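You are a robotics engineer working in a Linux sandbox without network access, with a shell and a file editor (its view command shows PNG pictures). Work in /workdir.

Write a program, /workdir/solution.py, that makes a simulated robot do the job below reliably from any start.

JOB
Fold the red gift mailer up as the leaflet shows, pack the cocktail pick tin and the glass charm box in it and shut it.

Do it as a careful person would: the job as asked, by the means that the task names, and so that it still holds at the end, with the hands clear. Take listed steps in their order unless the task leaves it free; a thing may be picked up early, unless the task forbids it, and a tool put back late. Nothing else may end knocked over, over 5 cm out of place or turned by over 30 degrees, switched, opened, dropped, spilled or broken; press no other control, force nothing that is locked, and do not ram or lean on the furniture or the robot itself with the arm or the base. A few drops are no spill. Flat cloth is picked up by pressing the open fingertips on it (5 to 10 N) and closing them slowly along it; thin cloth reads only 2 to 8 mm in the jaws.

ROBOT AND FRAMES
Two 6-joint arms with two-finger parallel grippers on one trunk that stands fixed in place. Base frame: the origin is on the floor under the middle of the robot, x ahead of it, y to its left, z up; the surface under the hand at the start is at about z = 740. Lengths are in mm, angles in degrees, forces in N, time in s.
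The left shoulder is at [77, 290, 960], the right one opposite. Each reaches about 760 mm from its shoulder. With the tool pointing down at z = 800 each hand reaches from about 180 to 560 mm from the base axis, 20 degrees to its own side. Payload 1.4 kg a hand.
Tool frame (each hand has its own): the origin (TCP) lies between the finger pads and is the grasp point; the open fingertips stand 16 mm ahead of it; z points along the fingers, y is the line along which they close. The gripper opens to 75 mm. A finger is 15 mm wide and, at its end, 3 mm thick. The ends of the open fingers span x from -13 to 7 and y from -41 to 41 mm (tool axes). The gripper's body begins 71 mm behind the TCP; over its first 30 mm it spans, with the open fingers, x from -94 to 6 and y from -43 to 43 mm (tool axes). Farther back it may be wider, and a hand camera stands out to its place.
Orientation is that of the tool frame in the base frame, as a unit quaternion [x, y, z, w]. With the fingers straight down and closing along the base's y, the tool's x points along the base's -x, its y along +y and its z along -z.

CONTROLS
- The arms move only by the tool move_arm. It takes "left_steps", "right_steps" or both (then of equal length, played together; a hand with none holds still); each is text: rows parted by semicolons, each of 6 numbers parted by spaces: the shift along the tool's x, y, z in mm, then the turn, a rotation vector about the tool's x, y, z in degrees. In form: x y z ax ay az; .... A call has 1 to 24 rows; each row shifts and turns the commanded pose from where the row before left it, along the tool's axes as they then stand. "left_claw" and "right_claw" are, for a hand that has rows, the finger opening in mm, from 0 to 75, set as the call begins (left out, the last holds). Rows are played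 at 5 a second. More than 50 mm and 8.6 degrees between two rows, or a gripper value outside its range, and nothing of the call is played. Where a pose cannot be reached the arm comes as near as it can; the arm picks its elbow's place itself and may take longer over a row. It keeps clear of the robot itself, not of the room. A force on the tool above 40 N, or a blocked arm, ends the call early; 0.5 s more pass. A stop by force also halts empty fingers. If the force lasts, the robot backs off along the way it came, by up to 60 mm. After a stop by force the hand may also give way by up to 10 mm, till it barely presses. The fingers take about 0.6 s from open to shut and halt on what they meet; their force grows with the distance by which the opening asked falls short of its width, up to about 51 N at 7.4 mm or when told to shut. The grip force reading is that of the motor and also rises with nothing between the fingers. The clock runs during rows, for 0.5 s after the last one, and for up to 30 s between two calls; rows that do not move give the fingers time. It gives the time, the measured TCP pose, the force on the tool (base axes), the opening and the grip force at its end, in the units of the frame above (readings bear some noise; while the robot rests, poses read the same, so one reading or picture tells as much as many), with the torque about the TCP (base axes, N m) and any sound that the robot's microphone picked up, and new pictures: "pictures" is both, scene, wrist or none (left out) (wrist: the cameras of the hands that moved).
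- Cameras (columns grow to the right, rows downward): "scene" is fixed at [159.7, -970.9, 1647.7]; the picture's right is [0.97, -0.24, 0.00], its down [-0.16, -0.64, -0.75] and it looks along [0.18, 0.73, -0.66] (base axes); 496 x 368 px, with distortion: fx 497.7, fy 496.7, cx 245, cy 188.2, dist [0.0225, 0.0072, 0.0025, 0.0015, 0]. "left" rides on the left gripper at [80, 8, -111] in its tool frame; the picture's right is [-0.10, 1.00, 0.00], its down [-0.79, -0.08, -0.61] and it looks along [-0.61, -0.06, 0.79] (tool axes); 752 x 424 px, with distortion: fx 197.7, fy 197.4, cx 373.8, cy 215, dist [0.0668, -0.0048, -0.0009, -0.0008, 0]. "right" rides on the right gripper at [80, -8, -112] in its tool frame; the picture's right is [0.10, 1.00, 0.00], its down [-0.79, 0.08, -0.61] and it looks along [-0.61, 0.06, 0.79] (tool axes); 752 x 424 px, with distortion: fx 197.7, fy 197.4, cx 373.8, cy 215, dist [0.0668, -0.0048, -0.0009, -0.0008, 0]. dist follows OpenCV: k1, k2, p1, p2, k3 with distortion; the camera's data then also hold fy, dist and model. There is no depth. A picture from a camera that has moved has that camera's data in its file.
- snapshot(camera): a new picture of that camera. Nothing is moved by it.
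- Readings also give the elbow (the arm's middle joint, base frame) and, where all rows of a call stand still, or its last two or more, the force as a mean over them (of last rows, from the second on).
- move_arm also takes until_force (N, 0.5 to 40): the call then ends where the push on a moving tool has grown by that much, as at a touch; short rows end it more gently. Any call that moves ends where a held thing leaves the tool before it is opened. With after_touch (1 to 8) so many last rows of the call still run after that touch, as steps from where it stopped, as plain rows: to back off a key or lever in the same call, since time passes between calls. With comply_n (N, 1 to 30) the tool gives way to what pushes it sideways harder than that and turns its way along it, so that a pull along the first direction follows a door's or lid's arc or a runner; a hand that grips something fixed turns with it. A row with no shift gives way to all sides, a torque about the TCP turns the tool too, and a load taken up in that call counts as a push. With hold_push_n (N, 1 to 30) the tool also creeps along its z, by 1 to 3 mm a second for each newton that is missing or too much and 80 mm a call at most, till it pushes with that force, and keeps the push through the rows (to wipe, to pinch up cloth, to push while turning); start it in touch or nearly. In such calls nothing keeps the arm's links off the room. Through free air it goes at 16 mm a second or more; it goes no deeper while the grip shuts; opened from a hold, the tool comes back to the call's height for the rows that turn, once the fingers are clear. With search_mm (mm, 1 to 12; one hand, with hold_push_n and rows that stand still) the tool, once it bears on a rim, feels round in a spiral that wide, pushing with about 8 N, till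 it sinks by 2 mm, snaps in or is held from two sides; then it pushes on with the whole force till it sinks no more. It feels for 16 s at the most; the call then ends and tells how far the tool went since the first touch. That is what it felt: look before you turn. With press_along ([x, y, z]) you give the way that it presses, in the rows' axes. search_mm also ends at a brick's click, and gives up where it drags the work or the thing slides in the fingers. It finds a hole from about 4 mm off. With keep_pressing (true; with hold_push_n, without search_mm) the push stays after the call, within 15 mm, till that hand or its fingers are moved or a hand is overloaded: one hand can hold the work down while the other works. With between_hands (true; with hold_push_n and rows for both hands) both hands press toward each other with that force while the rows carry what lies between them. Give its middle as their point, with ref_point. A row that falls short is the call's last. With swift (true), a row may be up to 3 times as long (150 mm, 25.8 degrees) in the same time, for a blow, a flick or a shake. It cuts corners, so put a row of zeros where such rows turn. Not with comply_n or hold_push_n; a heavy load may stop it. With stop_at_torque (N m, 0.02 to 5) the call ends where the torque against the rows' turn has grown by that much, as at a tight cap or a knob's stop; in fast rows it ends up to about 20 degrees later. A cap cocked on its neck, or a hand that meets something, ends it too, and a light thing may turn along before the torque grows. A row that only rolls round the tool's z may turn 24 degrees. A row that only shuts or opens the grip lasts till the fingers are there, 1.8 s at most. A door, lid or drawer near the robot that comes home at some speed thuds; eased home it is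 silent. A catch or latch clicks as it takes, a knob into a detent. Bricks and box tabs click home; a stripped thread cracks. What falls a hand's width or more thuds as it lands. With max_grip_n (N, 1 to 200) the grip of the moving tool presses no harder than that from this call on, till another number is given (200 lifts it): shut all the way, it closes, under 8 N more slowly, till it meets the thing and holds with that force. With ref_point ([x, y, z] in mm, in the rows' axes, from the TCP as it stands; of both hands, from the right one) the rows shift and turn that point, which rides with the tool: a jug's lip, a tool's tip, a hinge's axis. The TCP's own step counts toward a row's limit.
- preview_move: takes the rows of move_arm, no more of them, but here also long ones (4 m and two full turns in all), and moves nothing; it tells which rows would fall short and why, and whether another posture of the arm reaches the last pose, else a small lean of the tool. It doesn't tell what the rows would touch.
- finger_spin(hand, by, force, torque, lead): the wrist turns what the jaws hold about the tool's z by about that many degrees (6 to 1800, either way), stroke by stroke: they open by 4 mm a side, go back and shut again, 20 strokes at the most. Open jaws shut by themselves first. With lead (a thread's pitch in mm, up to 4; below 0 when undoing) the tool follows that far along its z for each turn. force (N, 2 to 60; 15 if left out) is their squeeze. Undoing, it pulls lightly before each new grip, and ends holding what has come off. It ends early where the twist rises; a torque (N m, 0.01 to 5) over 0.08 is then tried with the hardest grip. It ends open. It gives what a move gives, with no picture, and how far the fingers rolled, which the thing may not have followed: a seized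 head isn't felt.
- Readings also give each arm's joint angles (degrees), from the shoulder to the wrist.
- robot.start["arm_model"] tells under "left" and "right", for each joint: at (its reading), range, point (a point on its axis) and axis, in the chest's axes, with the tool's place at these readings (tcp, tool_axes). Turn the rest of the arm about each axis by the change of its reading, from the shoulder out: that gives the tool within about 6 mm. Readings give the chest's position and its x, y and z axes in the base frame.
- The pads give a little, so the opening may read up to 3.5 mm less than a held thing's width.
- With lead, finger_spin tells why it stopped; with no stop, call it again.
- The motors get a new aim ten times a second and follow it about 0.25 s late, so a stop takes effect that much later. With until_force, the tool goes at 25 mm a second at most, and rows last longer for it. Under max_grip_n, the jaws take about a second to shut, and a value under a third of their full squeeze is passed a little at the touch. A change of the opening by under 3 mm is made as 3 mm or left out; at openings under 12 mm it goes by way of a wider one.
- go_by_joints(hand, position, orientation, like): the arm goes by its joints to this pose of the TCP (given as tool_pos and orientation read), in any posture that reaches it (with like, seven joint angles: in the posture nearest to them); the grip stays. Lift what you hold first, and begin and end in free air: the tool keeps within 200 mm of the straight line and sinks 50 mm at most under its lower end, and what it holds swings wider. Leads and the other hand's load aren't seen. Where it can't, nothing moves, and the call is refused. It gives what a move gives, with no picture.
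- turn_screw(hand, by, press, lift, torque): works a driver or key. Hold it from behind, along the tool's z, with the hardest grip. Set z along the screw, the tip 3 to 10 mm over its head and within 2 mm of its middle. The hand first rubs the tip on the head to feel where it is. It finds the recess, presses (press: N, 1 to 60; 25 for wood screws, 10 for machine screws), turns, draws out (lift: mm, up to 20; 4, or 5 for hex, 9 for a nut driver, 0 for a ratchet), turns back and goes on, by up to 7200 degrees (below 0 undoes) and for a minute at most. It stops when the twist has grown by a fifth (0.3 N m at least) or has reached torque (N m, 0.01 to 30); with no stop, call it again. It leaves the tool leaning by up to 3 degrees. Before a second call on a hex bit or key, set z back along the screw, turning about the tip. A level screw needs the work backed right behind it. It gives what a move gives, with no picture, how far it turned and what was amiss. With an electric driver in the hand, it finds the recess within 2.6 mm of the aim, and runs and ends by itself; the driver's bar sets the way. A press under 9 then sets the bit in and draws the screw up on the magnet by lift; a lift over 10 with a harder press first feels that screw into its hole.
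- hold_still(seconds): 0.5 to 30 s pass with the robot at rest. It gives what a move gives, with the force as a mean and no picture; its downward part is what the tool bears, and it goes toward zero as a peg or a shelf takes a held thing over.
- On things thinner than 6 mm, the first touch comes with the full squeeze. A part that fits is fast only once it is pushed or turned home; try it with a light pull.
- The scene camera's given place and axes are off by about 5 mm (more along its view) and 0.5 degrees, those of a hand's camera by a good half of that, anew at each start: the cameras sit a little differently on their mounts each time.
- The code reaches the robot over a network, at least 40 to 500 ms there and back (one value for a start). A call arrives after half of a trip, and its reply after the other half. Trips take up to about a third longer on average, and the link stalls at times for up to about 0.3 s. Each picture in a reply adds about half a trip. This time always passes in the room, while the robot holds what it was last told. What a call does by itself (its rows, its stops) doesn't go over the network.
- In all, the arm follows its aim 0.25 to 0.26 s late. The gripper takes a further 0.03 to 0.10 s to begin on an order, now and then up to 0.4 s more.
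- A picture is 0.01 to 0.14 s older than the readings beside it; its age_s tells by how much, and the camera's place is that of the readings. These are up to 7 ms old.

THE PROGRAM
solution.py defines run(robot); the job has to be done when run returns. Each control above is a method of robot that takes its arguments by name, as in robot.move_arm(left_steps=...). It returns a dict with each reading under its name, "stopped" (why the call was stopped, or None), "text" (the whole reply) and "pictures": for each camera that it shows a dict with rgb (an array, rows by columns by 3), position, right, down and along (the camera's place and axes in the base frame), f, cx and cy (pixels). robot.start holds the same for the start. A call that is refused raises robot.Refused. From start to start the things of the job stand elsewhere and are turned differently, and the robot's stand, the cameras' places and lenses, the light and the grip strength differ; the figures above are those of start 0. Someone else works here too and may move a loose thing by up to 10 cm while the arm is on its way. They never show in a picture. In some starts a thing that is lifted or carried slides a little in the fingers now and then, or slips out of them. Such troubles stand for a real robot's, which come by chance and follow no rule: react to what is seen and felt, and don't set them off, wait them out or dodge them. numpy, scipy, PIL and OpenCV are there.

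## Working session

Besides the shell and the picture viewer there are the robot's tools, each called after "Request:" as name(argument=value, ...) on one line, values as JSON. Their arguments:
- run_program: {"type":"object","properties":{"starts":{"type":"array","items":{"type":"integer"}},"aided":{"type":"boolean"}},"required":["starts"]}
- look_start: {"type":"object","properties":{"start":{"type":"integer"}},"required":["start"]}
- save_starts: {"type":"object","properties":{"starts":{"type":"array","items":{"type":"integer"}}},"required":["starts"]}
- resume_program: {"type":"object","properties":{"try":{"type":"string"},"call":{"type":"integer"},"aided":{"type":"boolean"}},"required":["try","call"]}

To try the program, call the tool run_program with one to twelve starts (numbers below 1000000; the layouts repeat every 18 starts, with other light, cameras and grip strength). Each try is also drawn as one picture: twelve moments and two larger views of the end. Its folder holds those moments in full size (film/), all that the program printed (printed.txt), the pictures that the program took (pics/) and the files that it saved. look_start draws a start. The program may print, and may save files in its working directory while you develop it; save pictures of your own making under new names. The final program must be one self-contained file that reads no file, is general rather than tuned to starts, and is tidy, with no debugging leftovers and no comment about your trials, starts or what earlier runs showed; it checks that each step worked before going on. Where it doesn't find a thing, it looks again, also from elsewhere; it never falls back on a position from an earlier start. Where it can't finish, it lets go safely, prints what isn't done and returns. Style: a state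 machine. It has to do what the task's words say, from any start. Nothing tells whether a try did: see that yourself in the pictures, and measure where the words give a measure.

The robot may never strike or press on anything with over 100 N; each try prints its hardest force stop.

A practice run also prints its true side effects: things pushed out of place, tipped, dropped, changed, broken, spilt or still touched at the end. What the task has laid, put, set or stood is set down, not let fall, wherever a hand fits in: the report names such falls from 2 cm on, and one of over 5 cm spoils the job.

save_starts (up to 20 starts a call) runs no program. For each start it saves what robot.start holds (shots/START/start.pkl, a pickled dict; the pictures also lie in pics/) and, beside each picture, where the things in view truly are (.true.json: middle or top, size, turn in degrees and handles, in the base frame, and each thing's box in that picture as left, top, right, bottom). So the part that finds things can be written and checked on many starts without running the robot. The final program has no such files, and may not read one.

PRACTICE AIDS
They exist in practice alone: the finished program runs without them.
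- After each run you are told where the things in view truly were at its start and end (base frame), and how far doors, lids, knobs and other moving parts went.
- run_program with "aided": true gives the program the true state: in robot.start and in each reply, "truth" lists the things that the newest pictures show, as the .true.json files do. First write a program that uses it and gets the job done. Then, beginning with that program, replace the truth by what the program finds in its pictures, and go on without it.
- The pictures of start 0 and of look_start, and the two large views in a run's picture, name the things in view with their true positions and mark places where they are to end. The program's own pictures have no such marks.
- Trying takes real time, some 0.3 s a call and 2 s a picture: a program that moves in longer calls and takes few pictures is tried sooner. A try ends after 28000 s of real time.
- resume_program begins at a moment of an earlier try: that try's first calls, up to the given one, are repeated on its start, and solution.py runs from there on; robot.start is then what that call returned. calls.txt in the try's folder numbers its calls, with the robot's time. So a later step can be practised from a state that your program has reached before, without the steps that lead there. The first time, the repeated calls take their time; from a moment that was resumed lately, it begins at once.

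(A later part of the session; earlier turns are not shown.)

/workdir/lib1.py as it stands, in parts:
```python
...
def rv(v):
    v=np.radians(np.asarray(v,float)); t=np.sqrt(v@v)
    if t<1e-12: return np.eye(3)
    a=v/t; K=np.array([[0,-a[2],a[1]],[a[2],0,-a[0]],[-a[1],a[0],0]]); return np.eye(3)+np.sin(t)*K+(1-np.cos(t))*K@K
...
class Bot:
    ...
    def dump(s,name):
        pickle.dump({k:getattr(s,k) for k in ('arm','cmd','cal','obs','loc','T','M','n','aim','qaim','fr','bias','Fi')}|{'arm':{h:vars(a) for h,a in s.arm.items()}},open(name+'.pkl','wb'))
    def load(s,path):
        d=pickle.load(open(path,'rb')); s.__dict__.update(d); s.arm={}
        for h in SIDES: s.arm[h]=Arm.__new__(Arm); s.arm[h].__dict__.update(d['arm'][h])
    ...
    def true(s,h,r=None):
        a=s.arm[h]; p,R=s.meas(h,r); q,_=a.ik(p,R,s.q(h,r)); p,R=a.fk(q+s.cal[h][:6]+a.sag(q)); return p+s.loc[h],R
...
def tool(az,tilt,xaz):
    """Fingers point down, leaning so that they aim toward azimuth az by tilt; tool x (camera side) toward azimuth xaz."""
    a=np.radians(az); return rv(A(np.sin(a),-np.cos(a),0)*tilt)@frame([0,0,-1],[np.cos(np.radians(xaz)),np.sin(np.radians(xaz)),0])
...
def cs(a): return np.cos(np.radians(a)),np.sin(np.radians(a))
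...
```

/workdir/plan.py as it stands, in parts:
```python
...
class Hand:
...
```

View /workdir/v/a.png

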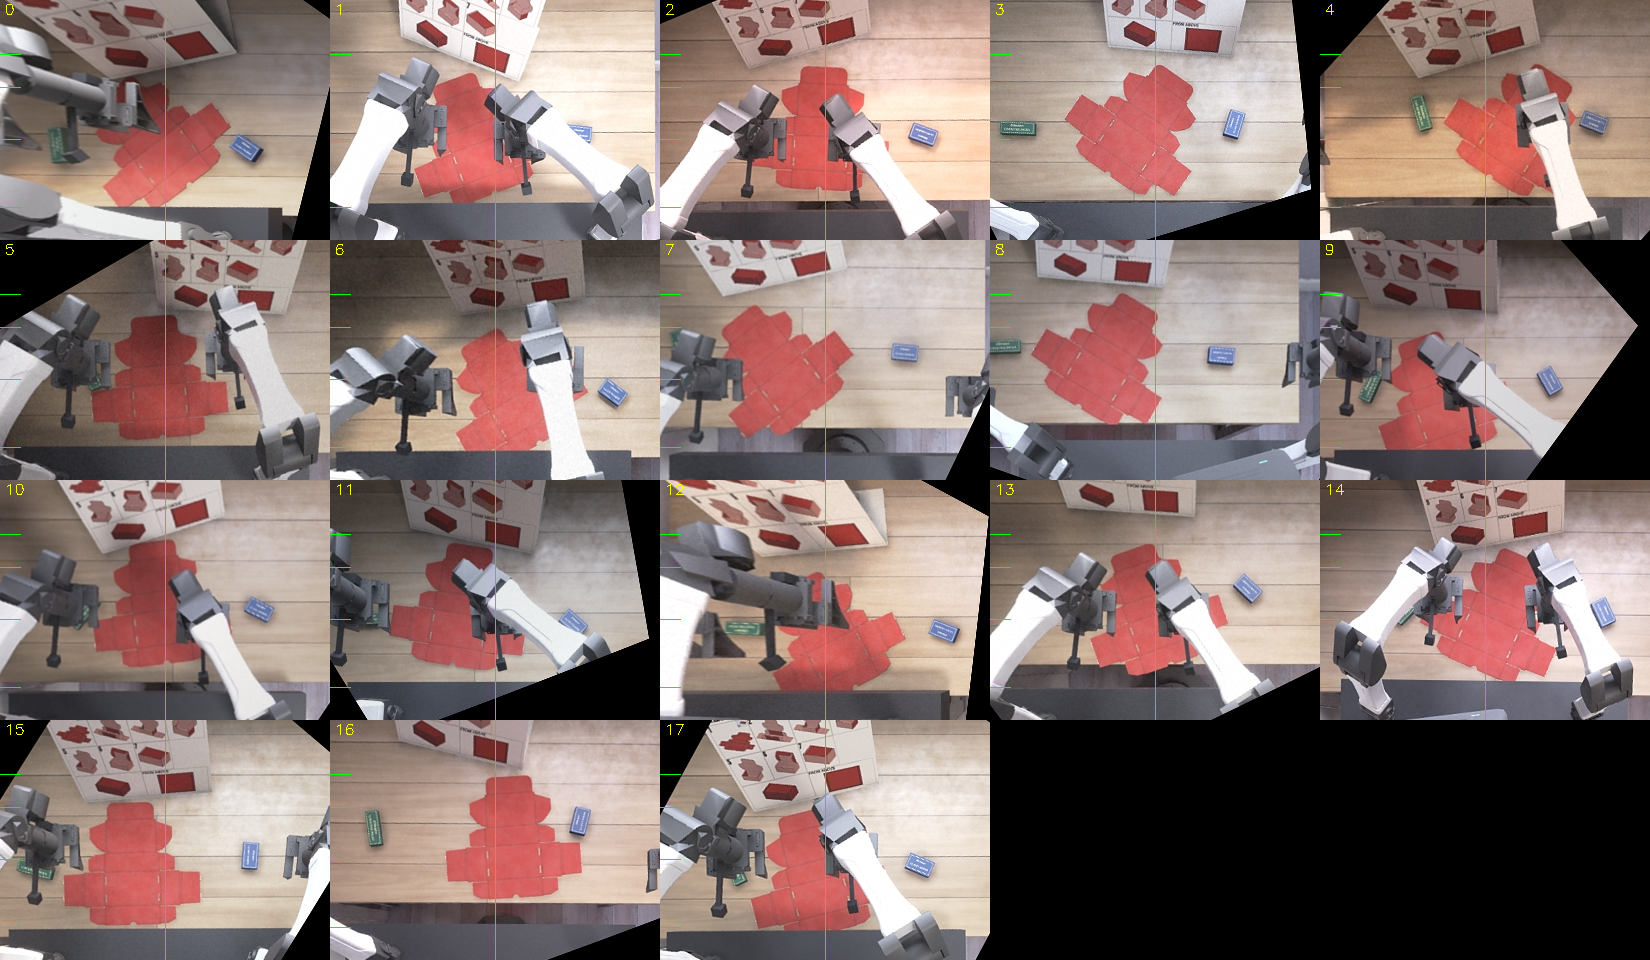

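```bash
cd /workdir; ls; cat lib1.py
```

```text
avg.npy
cam.py
col0.py
col1.py
col2.py
colS.pkl
colx.npy
e1.py
e10.py
e11.py
e12.py
e13.py
e14.py
e15.py
e2.py
e3.py
e4.py
e5.py
e6.py
e7.py
e8.py
e9.py
fit0.py
fit1.py
fits.pkl
geo0.py
kin.py
lib0.py
lib1.py
model.py
mont.py
o.sh
out.txt
pics
plan.py
runs
shots
solution.py
start0
t1.py
t2.py
t3.py
t4.py
t5.py
t6.py
v
import numpy as np, cv2, pickle, time, json
from scipy.spatial.transform import Rotation as Rot
from scipy.ndimage import map_coordinates, gaussian_filter
np.set_printoptions(precision=1, suppress=True, linewidth=220)
SIDES=('left','right'); J6=[0,1,3,4,5,6]; A=lambda *x: np.array(x,float)
def rv(v):
    v=np.radians(np.asarray(v,float)); t=np.sqrt(v@v)
    if t<1e-12: return np.eye(3)
    a=v/t; K=np.array([[0,-a[2],a[1]],[a[2],0,-a[0]],[-a[1],a[0],0]]); return np.eye(3)+np.sin(t)*K+(1-np.cos(t))*K@K
def lg(R): return np.degrees(cv2.Rodrigues(R)[0].ravel())
def unit(v): v=np.array(v,float); return v/np.linalg.norm(v)
def frame(z,x):
    z=unit(z); x=unit(np.array(x,float)-np.dot(x,z)*z); return np.column_stack([x,np.cross(z,x),z])
DOWN=frame([0,0,-1],[-1,0,0]); TIP=A(0,0,16)
KP=A(80,80,80,10,10,10); FR=A(.4,.8,.6,.45,.45,.35)
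class Arm:
    def __init__(s,m,chest):
        s.at=np.array(m['at'])[J6]; s.P=np.array(m['point'])[J6]+chest; s.A=np.array(m['axis'])[J6]; s.A/=np.linalg.norm(s.A,axis=1)[:,None]
        s.tcp=np.array(m['tcp'])+chest; s.R=Rot.from_matrix(np.array(m['tool_axes']).T).as_matrix(); s.rng=np.array(m['range'])[J6]
    def fk(s,q,full=False):
        R=np.eye(3); t=np.zeros(3); P=[];Ax=[]
        for i in range(6):
            P.append(R@s.P[i]+t); Ax.append(R@s.A[i])
            Q=rv(s.A[i]*(q[i]-s.at[i])); t=t+R@(s.P[i]-Q@s.P[i]); R=R@Q
        return (R@s.tcp+t,R@s.R)+((np.array(P),np.array(Ax)) if full else ())
    def jac(s,q):
        p,R,P,Ax=s.fk(q,True); return p,R,np.vstack([np.cross(Ax,p-P).T*np.pi/180,Ax.T])
    def ik(s,p,R,q):
        q=np.array(q,float); W=A(1,1,1,3,3,3)
        for it in range(40):
            p0,R0,J=s.jac(q); e=np.r_[p-p0,lg(R@R0.T)]*W
            if e@e<1e-4: break
            J=J*W[:,None]; d=np.linalg.solve(J.T@J+1e-3*np.eye(6),J.T@e); q+=d*min(1,25/abs(d).max())
        return q,np.sqrt(e@e)
    def margin(s,q): return np.minimum(q-s.rng[:,0],s.rng[:,1]-q)
    def sag(s,q):
        p,R,P,Ax=s.fk(q,True)
        ms=[(1,1.2,(P[1]+P[2])/2),(2,1.0,(P[2]+P[3])/2),(3,0.45,P[4]),(4,0.4,P[5]),(5,0.7,P[5]+R[:,2]*40)]
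        return np.array([sum(m*((c[0]-P[i,0])*Ax[i,1]-(c[1]-P[i,1])*Ax[i,0]) for j,m,c in ms if j>=i) for i in range(6)])*9.81e-3*A(0,.03,.08,.55,.3,0)
def camRt(p): return np.column_stack([p['right'],p['down'],p['along']]),np.array(p['position'],float)
def proj(p,X,Rt):
    X=(np.asarray(X,float)-Rt[1])@Rt[0]; z=np.maximum(X[...,2],1)
    x=X[...,0]/z; y=X[...,1]/z; k1,k2,p1,p2,k3=p['dist']; r2=np.minimum(x*x+y*y,9)
    g=1+k1*r2+k2*r2**2+k3*r2**3
    return np.stack([p['f']*(x*g+2*p1*x*y+p2*(r2+2*x*x))+p['cx'],p['fy']*(y*g+p1*(r2+2*y*y)+2*p2*x*y)+p['cy']],-1)
HALF=[(0,-109.5),(5,-110.8),(8.7,-114.5),(10,-119.5),(90,-119.5),(90,-117),(115,-116),(141,-102),(141,-59),(141,-56.5),(156.3,-56.5),(156.3,-53),(163,-52.5),(223,-50),
 (223,50),(163,52.5),(156.3,53),(156.3,56.5),(141,56.5),(141,59),(141,101),(116,115),(90,117),(90,119.5),(82.3,119.5),(100,125.5),(118,141),(134.5,166),(134.5,201),(82.3,219),(82.3,228),(77,228),(77,262),(74,273),(66,280),(55,283),(0,283)]
def samples(half,step=4):
    P=np.array(half,float); P=np.vstack([P,(P*[-1,1])[::-1][1:-1]]); pts=[];nr=[]
    for i in range(len(P)):
        a,b=P[i],P[(i+1)%len(P)]; L=np.linalg.norm(b-a)
        if L<9: continue
        k=int((L-4)//step)+1; d=(b-a)/L
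        for t in np.linspace(3,L-3,k): pts.append([*(a+t*d),2.5]); nr.append([d[1],-d[0],0])
    return np.array(pts),np.array(nr)
BX,BN=samples(HALF)
def edges(p,X,N,Rt,rng,ch):
    q=proj(p,X,Rt); n=proj(p,X+0.5*N,Rt)-q
    T=np.cross(N,[0,0,1.]); t=proj(p,X+0.5*T,Rt)-q; t/=np.linalg.norm(t,axis=1)[:,None]+1e-9
    m=np.stack([t[:,1],-t[:,0]],1); m*=np.sign((m*n).sum(1))[:,None]
    s=np.arange(-rng-3,rng+3.01,0.5); g=q[:,None]+s[None,:,None]*m[:,None]; H,W=ch[0].shape; Xc=(X-Rt[1])@Rt[0]
    ok=(g[...,0].min(1)>1)&(g[...,0].max(1)<W-2)&(g[...,1].min(1)>1)&(g[...,1].max(1)<H-2)&(Xc[:,2]>0.3*np.linalg.norm(Xc,axis=1))
    r,G=[map_coordinates(c,[g[...,1],g[...,0]],order=1,mode='nearest') for c in ch]
    d=r[:,:-4]-r[:,4:]; d=d[:,4:-4]; k=d.argmax(1); i=np.arange(len(k))
    kk=np.clip(k,1,d.shape[1]-2); a,b,c=d[i,kk-1],d[i,kk],d[i,kk+1]
    off=s[kk+6]+0.5*np.clip(0.5*(a-c)/np.minimum(a-2*b+c,-1e-6),-1,1)
    ok&=(k==kk)&(r[i,kk+1]>0.42)&(r[i,kk+11]<0.36)&(G[i,kk+11]>0.9*G[i,kk+1])&(b>0.08)
    return ok,q+off[:,None]*m,m
def chans(p):
    f=gaussian_filter(p['rgb'].astype(np.float32),(0.7,0.7,0)); return (f[...,0]-f[...,1])/(f[...,0]+10),f[...,1]
def fitcam(p,X,N,Rt,rngs=(20,12,7,4,3,3)):
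    R,t=Rt; ch=chans(p)
    for rng in rngs:
        ok,e,m=edges(p,X,N,(R,t),rng,ch)
        if ok.sum()<20: return None
        for it in range(3):
            def res(x): return ((proj(p,X[ok],(rv(x[3:])@R,t+x[:3]))-e[ok])*m[ok]).sum(1)
            r0=res(np.zeros(6)); J=np.stack([(res(np.eye(6)[k]*0.01)-r0)/0.01 for k in range(6)],1)
            w=1/(1+(r0/(0.2*rng))**2); Hs=J.T@(w[:,None]*J); x=-np.linalg.solve(Hs+0.01*np.eye(6),J.T@(w*r0))
            R=rv(x[3:])@R; t=t+x[:3]
    return (R,t),ok,r0,Hs
class Bot:
    def __init__(s,robot):
        s.r=robot; s.last=robot.start; s.log=[robot.start]; s.out=open('out.txt','w'); s.n=0
        s.arm={h:Arm(robot.start['arm_model'][h],A(0,0,960)) for h in SIDES} if 'arm_model' in robot.start else None
        s.cmd={h:s.meas(h) for h in SIDES}
        s.cal={h:np.zeros(12) for h in SIDES}; s.obs={h:[] for h in SIDES}; s.loc={h:np.zeros(3) for h in SIDES}
        s.aim={}; s.qaim={}; s.Fi={h:np.zeros(3) for h in SIDES}; s.ff=1; s.fr={h:np.zeros(6) for h in SIDES}; s.bias={h:np.zeros(6) for h in SIDES}; s.T={}; s.note(robot.start)
    def dump(s,name):
        pickle.dump({k:getattr(s,k) for k in ('arm','cmd','cal','obs','loc','T','M','n','aim','qaim','fr','bias','Fi')}|{'arm':{h:vars(a) for h,a in s.arm.items()}},open(name+'.pkl','wb'))
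    def load(s,path):
        d=pickle.load(open(path,'rb')); s.__dict__.update(d); s.arm={}
        for h in SIDES: s.arm[h]=Arm.__new__(Arm); s.arm[h].__dict__.update(d['arm'][h])
    def p(s,*a): print(*a,file=s.out,flush=True)
    def note(s,r):
        for t in r.get('truth',[]): s.T[t['name'].replace('red gift mailer ','')]=dict(t,n=s.n)
    def call(s,name,**kw):
        r=getattr(s.r,name)(**kw); s.log.append(r); s.n+=1; s.note(r)
        if 'left_tool_pos' in r: s.last=r
        return r
    def truth_pose(s):
        m=s.T['red gift mailer']; s.M=(A(*m['centre'][:2],740),rv([0,0,m['yaw']]))
    def W(s,*u): return s.M[0]+s.M[1]@A(*u)
    def meas(s,h,r=None):
        r=r or s.last; return np.array(r[h+'_tool_pos'],float),Rot.from_quat(r[h+'_orientation']).as_matrix()
    def q(s,h,r=None): return np.array((r or s.last)[h+'_joint angles'])[J6]
    def true(s,h,r=None):
        a=s.arm[h]; p,R=s.meas(h,r); q,_=a.ik(p,R,s.q(h,r)); p,R=a.fk(q+s.cal[h][:6]+a.sag(q)); return p+s.loc[h],R
    def tip(s,h,y=0):
        p,R=s.true(h); return s.M[1].T@(p+R@(TIP+[0,y,0])-s.M[0])
    def toread(s,h,p,R,q):
        a=s.arm[h]; qt,e=a.ik(p-s.loc[h],R,q+s.cal[h][:6]); q=qt-s.cal[h][:6]-a.sag(qt); return *a.fk(q),q,e
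    def camera(s,h,pic,r=None):
        p0,R0=s.meas(h,r); C,c=camRt(pic); p,R=s.true(h,r); m=s.cal[h][6:]
        return R@rv(m[3:])@R0.T@C, p+R@(R0.T@(c-p0)+m[:3])
    def calib(s,h,pic,X=None,N=None):
        X=BX if X is None else X; N=BN if N is None else N
        f=fitcam(pic,X@s.M[1].T+s.M[0],N@s.M[1].T,s.camera(h,pic))
        if f is None or np.median(abs(f[2]))>.5: s.p('calib failed'); return
        s.obs[h].append((f[0],f[3],{k:pic[k] for k in pic if k!='rgb'},{k:v for k,v in s.last.items() if k.startswith(h)}))
        sig=A(2,2,2,3.5,2,3,.7,.7,1.5,.3,.3,.3)
        def res(x):
            s.cal[h]=x; o=[x/sig]
            for (C,c),H,p,r in s.obs[h]:
                C1,c1=s.camera(h,p,r); e=np.r_[c1-c,lg(C1@C.T)]
                Cv=np.linalg.inv(H)*1.+np.diag(A(1,1,1,.2,.2,.2)**2); o.append(np.linalg.solve(np.linalg.cholesky(Cv),e))
            return np.concatenate(o)
        x=s.cal[h].copy()
        for it in range(2):
            r0=res(x); J=np.stack([(res(x+np.eye(12)[k]*.05)-r0)/.05 for k in range(12)],1); x=x-np.linalg.lstsq(J,r0,rcond=None)[0]
        r0=res(x); s.p('calib',h,f[1].sum(),x,r0[-6:])
    def rows(s,h,way,lin,ang):
        a=s.arm[h]; cp,cR=s.cmd[h]; out=[]
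        if s.aim.get(h) is None:
            p,R=s.true(h); s.aim[h]=(p+R@TIP,R,np.zeros(3))
        p,R,F=s.aim[h]; q=s.q(h); qp=s.toread(h,p-R@TIP,R,q)[2]
        for w_ in way:
            p1,R1=w_[:2]; F1=w_[2] if len(w_)>2 else np.zeros(3)
            w=lg(R.T@R1); k=max(1,int(np.ceil(max(np.linalg.norm(p1-p)/lin,np.linalg.norm(w)/ang,np.linalg.norm(F1-F)/2.5)-.05)))
            for i in range(1,k+1):
                Ri=R@rv(w*i/k); pi=p+(p1-p)*i/k; _,_,q,e=s.toread(h,pi-Ri@TIP,Ri,q)
                t,Q,P,Ax=a.fk(q,True)
                tau=np.cross(Ax,t+Q@TIP-P)@(F+(F1-F)*i/k)/1000
                s.fr[h]=np.clip(s.fr[h]+(q-qp)*2,-FR,FR); qp=q
                qc=q+np.degrees(tau/KP)+s.fr[h]*s.ff+s.bias[h]; np_,nR=a.fk(qc)
                if e>.5 or a.margin(qc).min()<6: s.p('  LIMIT',h,qc,round(e,1))
                d=np.r_[cR.T@(np_-cp),lg(cR.T@nR)]; m=int(np.ceil(max(np.linalg.norm(d[:3])/49,np.linalg.norm(d[3:])/8.5,.1)))
                for _ in range(m):
                    out.append(np.r_[cR.T@(np_-cp)/(m-_),d[3:]/m]); cp=cp+cR@out[-1][:3]; cR=cR@rv(d[3:]/m)
            p,R,F=p1,R1,F1
        s.aim[h]=(p,R,F); s.qaim[h]=q
        return out
    def P(s,u,R,F=(0,0,0),y=0):
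        return (s.M[0]+s.M[1]@(np.array(u,float)-R[:,1]*y),s.M[1]@R,s.M[1]@np.array(F,float))
    def go(s,left=None,right=None,lin=35,ang=7.5,still=0,**kw):
        rows={h:s.rows(h,w if isinstance(w,list) else [w],lin,ang) for h,w in (('left',left),('right',right)) if w is not None}
        n=max(len(r) for r in rows.values())+still
        for h in rows: rows[h]+= [np.zeros(6)]*(n-len(rows[h]))
        pics=kw.pop('pictures',None)
        for i in range(0,n,24):
            a={h+'_steps':';'.join(' '.join('%.3f'%x for x in r) for r in rows[h][i:i+24]) for h in rows}
            if pics and i+24>=n: a['pictures']=pics
            s.call('move_arm',**a,**kw)
            for h in rows:
                p,R=s.cmd[h]
                for r in rows[h][i:i+24]: p=p+R@r[:3]; R=R@rv(r[3:])
                s.cmd[h]=(p,R)
            ex=[l for l in s.last['text'].split('\n') if not any(l.startswith(k) for k in ('clock','left_','right_','chest','left joints allow','right joints allow'))]
            if ex: s.p('   >>',ex)
            if s.last['stopped'] or any('out of reach' in l for l in ex):
                for h in rows: s.cmd[h]=s.meas(h); s.aim[h]=None
                raise Halt
            s.last['cmd']=dict(s.cmd); s.last['fr']=dict(s.fr); s.last['aim']=dict(s.aim)
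        return s.last
    def settle(s,h,u,R,n=2,tol=1,y=0,**kw):
        s.go(**{h:s.P(u,R,y=y)},**kw)
        for i in range(n):
            if np.linalg.norm(u-s.tip(h,y))<tol: break
            q=s.arm[h].ik(*s.meas(h),s.q(h))[0]; s.bias[h]=s.bias[h]+(s.qaim[h]-q)*.8; s.go(**{h:s.P(u,R,y=y)})
    def force(s,h):
        a=s.arm[h]; q=a.ik(*s.meas(h),s.q(h))[0]; qc=a.ik(*s.cmd[h],q)[0]; t,Q,P,Ax=a.fk(q,True)
        J=np.cross(Ax,t+Q@TIP-P)/1000/KP[:,None]; w=1/FR
        return s.M[1].T@np.linalg.lstsq(J*w[:,None],np.radians(qc-q-s.bias[h])*w,rcond=None)[0]
    def ang(s):
        return ' '.join(''.join(w[0] for w in k.split())+'=%d'%t['now'] for k,t in sorted(s.T.items()) if 'now' in t and t['n']==s.n and abs(t['now'])>.5)
    def show(s,tag='',hs=SIDES,y=0):
        o=f"{s.n} {tag}"
        for h in hs:
            p,R=s.true(h); Q=s.M[1].T
            o+=f" | {h[0]} {s.tip(h,y)}"+(f" e{Q@(p+R@TIP-s.aim[h][0])}" if s.aim.get(h) else '')+f" F{s.force(h)}"
        m=s.T['red gift mailer']; d=s.M[1].T@(m['centre']-s.M[0])
        s.p(o,'|',s.ang(),'M(%d %d %d %d %d)'%(*d.round(),m['yaw'],m['tilt']) if m['n']==s.n else '')
    def snap(s,c): return s.call('snapshot',camera=c)['pictures'][c]
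    def save(s): pickle.dump(s.log,open('log.pkl','wb'))
def tool(az,tilt,xaz):
    """Fingers point down, leaning so that they aim toward azimuth az by tilt; tool x (camera side) toward azimuth xaz."""
    a=np.radians(az); return rv(A(np.sin(a),-np.cos(a),0)*tilt)@frame([0,0,-1],[np.cos(np.radians(xaz)),np.sin(np.radians(xaz)),0])
PARK={'left':(A(330,330,900),DOWN),'right':(A(330,-330,900),DOWN)}
def prologue(b):
    b.truth_pose(); b.go(**PARK,left_claw=0,right_claw=0,pictures='scene')
    for h,sg in (('left',-1),('right',1)):
        for u,R in (([sg*60,40,100],tool(90,10,-90+sg*20)),([sg*20,60,70],tool(90+sg*80,25,-90+sg*80)),([sg*10,20,80],tool(90-sg*40,15,-90-sg*30)),([sg*60,0,60],tool(90,30,-90))):
            b.go(**{h:b.P(u,R)},pictures='wrist',still=1); b.calib(h,b.last['pictures'][h])
        b.go(**{h:PARK[h]})
def cs(a): return np.cos(np.radians(a)),np.sin(np.radians(a))
def scoop(b,h,edge,az,r0,xaz,steps,t0=10,F=5,y0=16,tag='scoop'):
    """edge: point on the free edge; az: way to the hinge; steps: (angle, radius, push, tilt)"""
    d=A(*cs(az),0); E=A(*edge,0); Z=A(0,0,1); R=tool(az,t0,xaz); y=-y0*np.sign(R[:,1]@d)
    b.go(**{h:b.P(E-10*d+20*Z,R,y=y),h+'_claw':30})
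    b.settle(h,E-9*d+8*Z,R,y=y,n=1)
    b.go(**{h:b.P(E-8*d,R,-3*Z,y)},lin=3,still=1); z0=b.tip(h,y)[2]
    b.go(**{h:[b.P(E-7*d+z0*Z,R,-1.5*Z,y),b.P(E+z0*Z,R,F*d-1.5*Z,y)]},lin=3); b.show(tag+' push',[h],y)
    E=E+d*((b.tip(h,y)-E)@d)+z0*Z
    way=[]
    for a,r,f,t in steps:
        c,s=cs(a); e=-d*c+Z*s; way.append(b.P(E+r0*d+r*e,tool(az,t,xaz),-f*e,y))
    b.go(**{h:way},lin=6); b.show(tag+' lift',[h],y)
    return y
class W:
    """Waypoint: fingertip u, tool R, set force F, finger offset y, constrained direction n."""
    def __init__(s,u,R,F=(0,0,0),y=0,n=None): s.u=np.array(u,float); s.R=R; s.F=np.array(F,float); s.y=y; s.n=None if n is None else unit(n)
def stiff(b,h):
    t,Q,P,Ax=b.arm[h].fk(b.q(h),True); J=np.cross(Ax,t+Q@TIP-P)@b.M[1]/1000
    return np.linalg.inv(J.T@(J/KP[:,None]))/1000
def track(b,left=None,right=None,cap=8,gain=.8,keep=False,tag=None,lin=12,hold=None,**kw):
    ways={h:(w if isinstance(w,list) else [w]) for h,w in (('left',left),('right',right)) if w is not None}
    if not hasattr(b,'Fi'): b.Fi={h:np.zeros(3) for h in SIDES}
    for h in ways:
        if not keep and h!=hold: b.Fi[h]=np.zeros(3)
    for i in range(max(len(w) for w in ways.values())):
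        cur={h:w[min(i,len(w)-1)] for h,w in ways.items()}; a={}
        for h,w in cur.items():
            u=w.u
            if w.n is not None: u=u+w.n*((b.tip(h,w.y)-u)@w.n if getattr(w,'float',False) else 0); b.Fi[h]-=w.n*(b.Fi[h]@w.n)
            a[h]=b.P(u,w.R,w.F+b.Fi[h],w.y)
        b.go(**a,lin=lin,**kw)
        for h,w in cur.items():
            e=w.u-b.tip(h,w.y); Pn=np.eye(3) if w.n is None else np.eye(3)-np.outer(w.n,w.n)
            F=b.Fi[h]+gain*Pn@stiff(b,h)@Pn@e; b.Fi[h]=F*min(1,cap/(np.linalg.norm(F)+1e-9))
        if tag is not None: b.p(b.n,tag,*[f'{h[0]} {b.tip(h,w.y)} e{b.tip(h,w.y)-w.u} Fi{b.Fi[h]}' for h,w in cur.items()],b.ang(),b.mp())
def _mp(s):
    m=s.T['red gift mailer']; d=s.M[1].T@(m['centre']-s.M[0]); y0=np.degrees(np.arctan2(s.M[1][1,0],s.M[1][0,0]))
    return 'M(%d %d %d y%d t%d)'%(*d.round(),round(m['yaw']-y0),m['tilt']) if m['n']==s.n else ''
Bot.mp=_mp
def tool2(tu,tv,xaz):
    """Fingers aim tu degrees toward +u and tv toward +v."""
    z=unit([np.tan(np.radians(tu)),np.tan(np.radians(tv)),-1]); return tool(np.degrees(np.arctan2(z[1],z[0])),np.degrees(np.arccos(-z[2])),xaz)
def low(R): return 1+max(-7*R[2,0],6*R[2,0])
def engage(b,h,edge,az,R,F=6,y0=31,tag=None):
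    d=A(*cs(az),0); E=A(*edge,0); Z=A(0,0,1); y=-y0*np.sign(R[:,1]@d); z0=low(R)
    b.go(**{h:b.P(E-8*d+20*Z,R,y=y),h+'_claw':2*y0-2})
    b.settle(h,E-7*d+(z0+5)*Z,R,y=y,n=1)
    b.go(**{h:b.P(E-6*d+z0*Z,R,-4*Z,y)},lin=3,still=1); z0=b.tip(h,y)[2]
    for f,fz in ((1,3),(3,3),(F,3),(F,1)):
        b.go(**{h:b.P(E+z0*Z,R,f*d-fz*Z,y)},lin=3)
    if tag: b.show(tag+' push z0=%.1f'%z0,[h],y)
    return y,E+d*((b.tip(h,y)-E)@d)+z0*Z
def guard(f):
    def run(robot):
        b=Bot(robot)
        try: f(b)
        except Halt: b.p('HALT')
        b.dump('s1'); b.save()
    return run
class Halt(Exception): pass
def press(b,h,uv,R,N=18,op=0,z=2.5):
    b.go(**{h:b.P([*uv,20],R),h+'_claw':op})
    b.go(**{h:b.P([*uv,z],R,[0,0,-2])},lin=8)
    u=b.tip(h); b.go(**{h:b.P(u,R,[0,0,-N])}); b.Fi[h]=np.zeros(3)
    return W(b.tip(h),R,[0,0,-N],n=[0,0,1])
```

```bash
cd /workdir; cat model.py; cat plan.py; cat e14.py; cat o.sh; cat mont.py; cat cam.py
```

```text
# panels: name -> (parent, hinge point, hinge axis, outline) in the flat blank's frame
def _panels():
    P={'base':(None,None,None,[(-93.3,-56.5),(93.3,-56.5),(93.3,56.5),(-93.3,56.5)]),
       'fw':('base',(0,-56.5),(-1,0),[(-90,-56.5),(-90,-119.5),(-10,-119.5),(-8.7,-114.5),(-5,-110.8),(0,-109.5),(5,-110.8),(8.7,-114.5),(10,-119.5),(90,-119.5),(90,-56.5)]),
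       'bw':('base',(0,56.5),(1,0),[(-90,56.5),(90,56.5),(90,119.5),(-90,119.5)]),
       'l':('bw',(0,119.5),(1,0),[(-82.3,119.5),(82.3,119.5),(82.3,229),(-82.3,229)]),
       'tf':('l',(0,229),(1,0),[(-77,229),(77,229),(77,262),(74,273),(66,280),(55,283),(-55,283),(-66,280),(-74,273),(-77,262)])}
    ear=[(90,59),(141,59),(141,101),(116,115),(90,117)]
    for k,s in (('l',-1),('r',1)):
        m=lambda pts,t=1: [(s*u,t*v) for u,v in pts][::s*t]
        P[k+'fe']=('fw',(s*90,0),(0,-s),m(ear,-1)); P[k+'be']=('bw',(s*90,0),(0,-s),m(ear))
        P[k+'ow']=('base',(s*93.3,0),(0,-s),m([(93.3,-56.5),(156.3,-56.5),(156.3,56.5),(93.3,56.5)]))
        P[k+'wt']=(k+'ow',(s*156.3,0),(0,-s),m([(156.3,-53),(163.1,-53),(163.1,53),(156.3,53)]))
        P[k+'iw']=(k+'wt',(s*163.1,0),(0,-s),m([(163.1,-52.5),(223,-50),(223,50),(163.1,52.5)]))
        P[k+'lw']=('l',(s*82.3,0),(0,-s),m([(82.3,119.5),(100,125.5),(118,141),(134.5,166),(134.5,201),(82.3,219)]))
    return P
PANELS=_panels()
def placed(ang):
    T={}
    for k,(par,p,ax,_) in PANELS.items():
        if par is None: T[k]=(np.eye(3),np.zeros(3)); continue
        R,t=T[par]; Q=rv(A(*ax,0)*ang.get(k,0)); c=A(*p,1.25); T[k]=(R@Q,t+R@(c-Q@c))
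    return T
def outline(T,k,z=1.25):
    R,t=T[k]; o=np.array(PANELS[k][3],float); return np.c_[o,np.full(len(o),z)]@R.T+t
exec(open('lib1.py').read()); exec(open('model.py').read())
_st=pickle.load(open('shots/10/start.pkl','rb')); ARM={h:Arm(_st['arm_model'][h],A(0,0,960)) for h in SIDES}
CX=np.load('colx.npy')
def seg(a,b,n): a,b=np.array(a,float),np.array(b,float); return [a+(b-a)*t for t in np.linspace(0,1,n)]
def parts(x):
    F=seg([x[0],1.5,14,2.5],[x[1],x[2],-58,4],7)+seg([-6,1.5,14,2.5],[x[3],x[4],-30,4],4)+seg([x[3],x[4],-30,4],[x[5],x[2],x[6],5],5)[1:]+seg([x[1],x[2],-58,4],[x[5],x[2],x[6],5],5)[1:-1]
    T=[]
    for yy in (-x[7],0,x[7]): T+=seg([x[8],yy,x[9],x[10]],[x[11],yy,x[9],x[10]],4)
    T+=seg([-44,0,-110,x[12]],[-44,0,-150,x[12]],3)+seg([10,0,x[13],x[14]],[60,0,x[15],x[14]],3)
    for yy in (-x[16],x[16]): T+=[[x[17],yy+8,x[18],x[19]],[x[20],yy+8,x[21],x[19]]]
    return np.array(F),np.array(T)
FC,TC=parts(CX)
# visual shape, for clearance to the card and the table
FV=np.array(seg([3,1.5,13,2],[3,23,-58,3],9)+seg([-5,1.5,13,2],[-40,13,-28,3],6)+seg([-40,13,-28,3],[-90,23,-56,3],6)[1:]+seg([3,23,-58,3],[-90,23,-58,3],6)[1:-1]+seg([3,2,0,2],[3,2,-58,2],7)+seg([-15,2,0,2],[-42,2,-30,2],4)[1:]+seg([-42,2,-30,2],[-90,2,-58,2],5)[1:])
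TV=np.array([p for yy in (-35,0,35) for p in seg([-86,yy,-80,9],[-2,yy,-80,9],5)]+seg([-44,0,-110,31],[-44,0,-150,31],3)+seg([10,0,-105,9],[60,0,-122,9],4)+[[x,y+8,z,11] for y in(-11,11) for x,z in ((72,-120),(90,-108),(85,-134),(100,-124))])
class Hand:
    def __init__(s,h,u,R,op=0,y=0,F=(0,0,0),X=385,yaw=-90,Y=0):
        Q=rv([0,0,yaw]); o=A(X,Y,740); a=ARM[h]; Rw=Q@R; tip=o+Q@(np.array(u,float)-R[:,1]*y); s.h=h
        q,s.e=a.ik(tip-Rw@TIP,Rw,a.at); t,Rr,P,Ax=a.fk(q,True); qc=q+np.degrees(np.cross(Ax,tip-P)@(Q@np.array(F,float))/1000/KP)-a.sag(q)
        s.q=qc; s.jm=a.margin(qc).min() if s.e<.5 else -50; s.j=a.margin(qc).argmin()+1; sg=1 if h=='left' else -1
        def sph(q,Fp,Tp):
            p,R,P,Ax=a.fk(q,True); L=CX[22:30]; loc=np.vstack([Tp[:,:3]*[1,sg,1]]+[(Fp[:,:3]+[0,op/2,0])*[1,k,1] for k in (1,-1)])
            w=p+R@A(-44,0,-166.4); d=unit(P[4]-w); ex=[w,w+d*L[5],(w+d*L[5]+P[3])/2,P[3]]+[P[3]+(P[2]-P[3])*t for t in (.15,.3,.5)]
            return np.vstack([loc@R.T+p,ex]),np.r_[Tp[:,3],Fp[:,3],Fp[:,3],L[0],L[1],L[2],L[4]+2,L[3],L[3],L[3]]
        s.c,s.r=sph(qc,FC,TC); c,s.rv=sph(q,FV,TV); s.cv=(c-o)@Q; s.u=np.array(u,float)
        dx=s.c[:,0]-CX[30]; dz=np.maximum(CX[31]-s.c[:,2],s.c[:,2]-875)
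        s.plate=(np.hypot(np.maximum(dx,0),np.maximum(dz,0))+np.minimum(np.maximum(dx,dz),0)-s.r).min()
        far=np.linalg.norm(s.cv-s.u,axis=1)>30; s.table=(s.cv[:,2]-s.rv)[far].min()
    def card(s,ang,skip=14):
        T=placed(ang); far=np.linalg.norm(s.cv-s.u,axis=1)>skip; c,r=s.cv[far],s.rv[far]; out={}
        for k,(R,t) in T.items():
            l=(c-t)@R; o=np.array(PANELS[k][3],float); a=o; e=np.roll(o,-1,0)-o; w=l[:,None,:2]-a
            tt=np.clip((w*e).sum(2)/(e*e).sum(1),0,1); d=np.linalg.norm(w-tt[...,None]*e,axis=2).min(1)
            cr=((w[...,1]>0)!=(w[...,1]-e[:,1]>0))&(w[...,0]<e[:,0]*w[...,1]/np.where(e[:,1]==0,1e-9,e[:,1])); d[cr.sum(1)%2==1]=0
            out[k]=(np.hypot(d,l[:,2]-1.25)-1.25-r).min()
        return out
    def txt(s,ang=None,n=3):
        o=f'{s.h[0]} J{s.j}:{s.jm:.0f} plate {s.plate:.0f} tab {s.table:.0f}'
        if ang is not None: o+=' '+' '.join(f'{k}:{v:.0f}' for k,v in sorted(s.card(ang).items(),key=lambda x:x[1])[:n])
        return o
def apart(a,b): return (np.linalg.norm(a.c[:,None]-b.c[None],axis=2)-a.r[:,None]-b.r).min()
def both(a,b,ang=None): print(f'apart {apart(a,b):.0f} |',a.txt(ang),'|',b.txt(ang))
def tool2(tu,tv,xaz):
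    """Fingers aim tu degrees toward +u and tv toward +v."""
    z=unit([np.tan(np.radians(tu)),np.tan(np.radians(tv)),-1]); return tool(np.degrees(np.arctan2(z[1],z[0])),np.degrees(np.arccos(-z[2])),xaz)
@guard
def run(b):
    b.load('/workdir/runs/004_start10/s0.pkl')
    RL=tool2(22,0,270); u=60; R=tool2(-20,8,0)
    b.go(left=b.P([10,5,30],RL),right=b.P([u,-130,40],R),left_claw=0,right_claw=60,pictures='both')
    H=press(b,'left',(10,5),RL); b.show('hold')
    y,E=engage(b,'right',(u,-119.5),90,R,tag='fw'); hv=E[1]+63
    def wp(a,r=63,F=6,n=True,R=R):
        c,s=cs(a); e=A(0,-c,s); return W(A(u,hv,E[2])+r*e,R,-F*e,y,e if n else None)
    for a in (4,8,12,16,20,25,30,35,40,45,50,45,40,35,30,25):
        track(b,H,wp(a),keep=a!=4,hold='left'); t=b.tip('right',y); an=np.degrees(np.arctan2(t[2]-E[2],hv-t[1])); c,s=cs(an); F=b.force('right')
        b.p(a,t,'an %.0f ft %.1f fr %.1f'%(an,F@A(0,s,c),F@A(0,c,-s)),b.ang(),b.mp())
        if a>=12 and b.T['front wall']['now']<2: break
d=$(ls -d runs/* | sort | tail -1); echo $d; cut -c1-${1:-250} $d/out.txt
import sys,cv2,numpy as np,glob
def mont(ims,cols=2,w=752,out='v/a.png',labels=None):
    L=[]
    for i,im in enumerate(ims):
        if isinstance(im,str): lab=im.split('/')[-1]; im=cv2.imread(im)
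        else: lab=labels[i] if labels else ''
        im=cv2.resize(im,(w,int(im.shape[0]*w/im.shape[1])),interpolation=cv2.INTER_CUBIC if w>im.shape[1] else cv2.INTER_AREA)
        cv2.putText(im,lab,(4,14),0,0.5,(0,255,255),1); L.append(im)
    rows=[]
    for i in range(0,len(L),cols):
        r=L[i:i+cols]; H=max(x.shape[0] for x in r)
        r=[np.pad(x,((0,H-x.shape[0]),(0,0),(0,0))) for x in r]+[np.zeros((H,w,3),np.uint8)]*(cols-len(r))
        rows.append(np.hstack(r))
    cv2.imwrite(out,np.vstack(rows))
if __name__=='__main__':
    d=sys.argv[1]; cols=int(sys.argv[2]); w=int(sys.argv[3])
    if d=='last': d=sorted(glob.glob('runs/*'))[-1]
    fs=[]
    for a in sys.argv[4:]: fs+=sorted(glob.glob(f'{d}/pics/{a}*.png') or glob.glob(f'{d}/{a}*.png'))
    mont(fs,cols,w)
import numpy as np, cv2, pickle
from scipy.spatial.transform import Rotation as Rot
def camRt(p): return np.column_stack([p['right'],p['down'],p['along']]),np.array(p['position'],float)
def proj_c(p,X):
    x=X[...,0]/X[...,2]; y=X[...,1]/X[...,2]; k1,k2,p1,p2,k3=p['dist']; r2=x*x+y*y
    g=1+k1*r2+k2*r2**2+k3*r2**3
    return np.stack([p['f']*(x*g+2*p1*x*y+p2*(r2+2*x*x))+p['cx'],p['fy']*(y*g+p1*(r2+2*y*y)+2*p2*x*y)+p['cy']],-1)
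def proj(p,X,Rt=None):
    R,t=Rt or camRt(p); return proj_c(p,(np.array(X,float)-t)@R)
def Rz(a): return Rot.from_euler('z',a,degrees=True).as_matrix()
def rect(p,c,yaw,z=743,Rt=None,box=(-250,250,-140,310),sc=2):
    u,v=np.meshgrid(np.arange(box[0]*sc,box[1]*sc)/sc,np.arange(box[3]*sc,box[2]*sc,-1)/sc)
    X=np.stack([u,v,0*u],-1)@Rz(yaw).T+[c[0],c[1],z]
    q=proj(p,X,Rt).astype(np.float32)
    R,t=Rt or camRt(p); Xc=(X-t)@R; bad=(Xc[...,2]<1)|((Xc[...,0]**2+Xc[...,1]**2)>5*Xc[...,2]**2); q[bad]=-5
    return cv2.remap(p['rgb'],q[...,0],q[...,1],cv2.INTER_CUBIC)
```

View /workdir/start0/pics/000_scene.png

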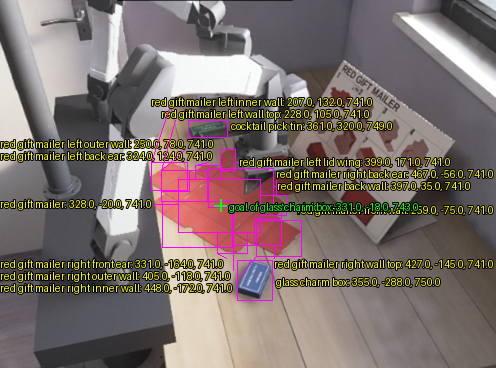

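```bash
cd /workdir; cat > t7.py <<'E'
exec(open('plan.py').read())
import glob
def blade(az,under,lean,xaz): return tool(az,under,xaz)@rv([0,-lean,0])
LAY=[]
for s in range(18):
    T={}
    for f in glob.glob(f'shots/{s}/pics/*.true.json'):
        d=json.load(open(f)); d=d if isinstance(d,list) else d.get('things',d)
        for t in d: T[t['name']]=t
    m=T['red gift mailer']; LAY.append((m['centre'][0],m['centre'][1],m['yaw'],*[(*T[k]['centre'][:2],T[k]['yaw']) if k in T else None for k in ('cocktail pick tin','glass charm box')]))
pickle.dump(LAY,open('lay.pkl','wb'))
for s,(X,Y,yaw,a,b) in enumerate(LAY):
    o=f'{s:2d} {X:.0f} {Y:.0f} {yaw:.0f} tin{np.round(a) if a else a} box{np.round(b) if b else b} |'
    for h,sg in (('right',1),('left',-1)):
        for lean in (10,25):
            az=270-19*sg; R=blade(az,7,lean,90-109*sg); y=-31*np.sign(R[:,1]@A(*cs(az),0))
            hs=[Hand(h,A(sg*105,56.5+155*cs(t)[0],155*cs(t)[1]),R,60,y,X=X,Y=Y,yaw=yaw) for t in (0,30,60,100)]
            o+=f' {h[0]}{lean}: {min(x.jm for x in hs):.0f}'
    print(o)
E
python3 t7.py
```

```text
 0 328 -20 -52 tin[ 361.  320. -172.] box[ 355. -288. -124.] | r10: -50 r25: -50 l10: 38 l25: 51
 1 310 40 -70 tin[410. 389.   1.] box[ 392. -275.  -96.] | r10: -50 r25: -50 l10: 33 l25: 46
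 2 342 15 -93 tin[411. 360. 155.] box[ 402. -323.   70.] | r10: 14 r25: 38 l10: 9 l25: 33
 3 371 92 -125 tin[424. 456. -92.] box[ 438. -262.  -17.] | r10: 30 r25: 54 l10: -50 l25: -50
 4 353 -81 -123 tin[ 463.  204. -164.] box[ 432. -363.   69.] | r10: 34 r25: 45 l10: -50 l25: -50
 5 307 21 -86 tin[403. 249.  23.] box[ 314. -351.   -1.] | r10: 17 r25: 37 l10: 26 l25: 42
 6 286 -88 -60 tin[405. 275. -53.] box[ 350. -388. -126.] | r10: 13 r25: 18 l10: 37 l25: 56
 7 379 107 -51 tin[495. 467.  14.] box[ 486. -268.  -95.] | r10: -50 r25: -50 l10: 34 l25: 46
 8 391 191 -121 tin[486. 500. -88.] box[ 456. -222.   85.] | r10: -50 r25: 45 l10: -50 l25: -50
 9 267 127 -71 tin[376. 374. -24.] box[ 388. -214. -150.] | r10: -50 r25: -50 l10: 31 l25: 35
10 364 6 -83 tin[413. 258. -40.] box[ 423. -311. -116.] | r10: -50 r25: 11 l10: 14 l25: 38
11 343 128 -99 tin[380. 416. -87.] box[ 363. -256. -132.] | r10: -50 r25: 40 l10: 13 l25: 23
12 269 -42 -63 tin[361. 263.  87.] box[ 351. -399.   68.] | r10: 14 r25: 24 l10: 38 l25: 48
13 347 -16 -71 tin[508. 275. 148.] box[ 484. -308.   47.] | r10: -50 r25: -50 l10: 28 l25: 49
14 326 -2 -113 tin[409. 259. 137.] box[ 404. -378. -154.] | r10: 33 r25: 51 l10: -50 l25: -50
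15 293 103 -89 tin[ 357.  416. -106.] box[ 399. -287.  176.] | r10: -50 r25: 40 l10: 26 l25: 37
16 373 -68 -86 tin[ 479.  395. -172.] box[ 507. -287.  -13.] | r10: -50 r25: 23 l10: -50 l25: 30
17 268 10 -76 tin[365. 291.  25.] box[ 370. -314. -113.] | r10: 19 r25: 35 l10: 34 l25: 44
```

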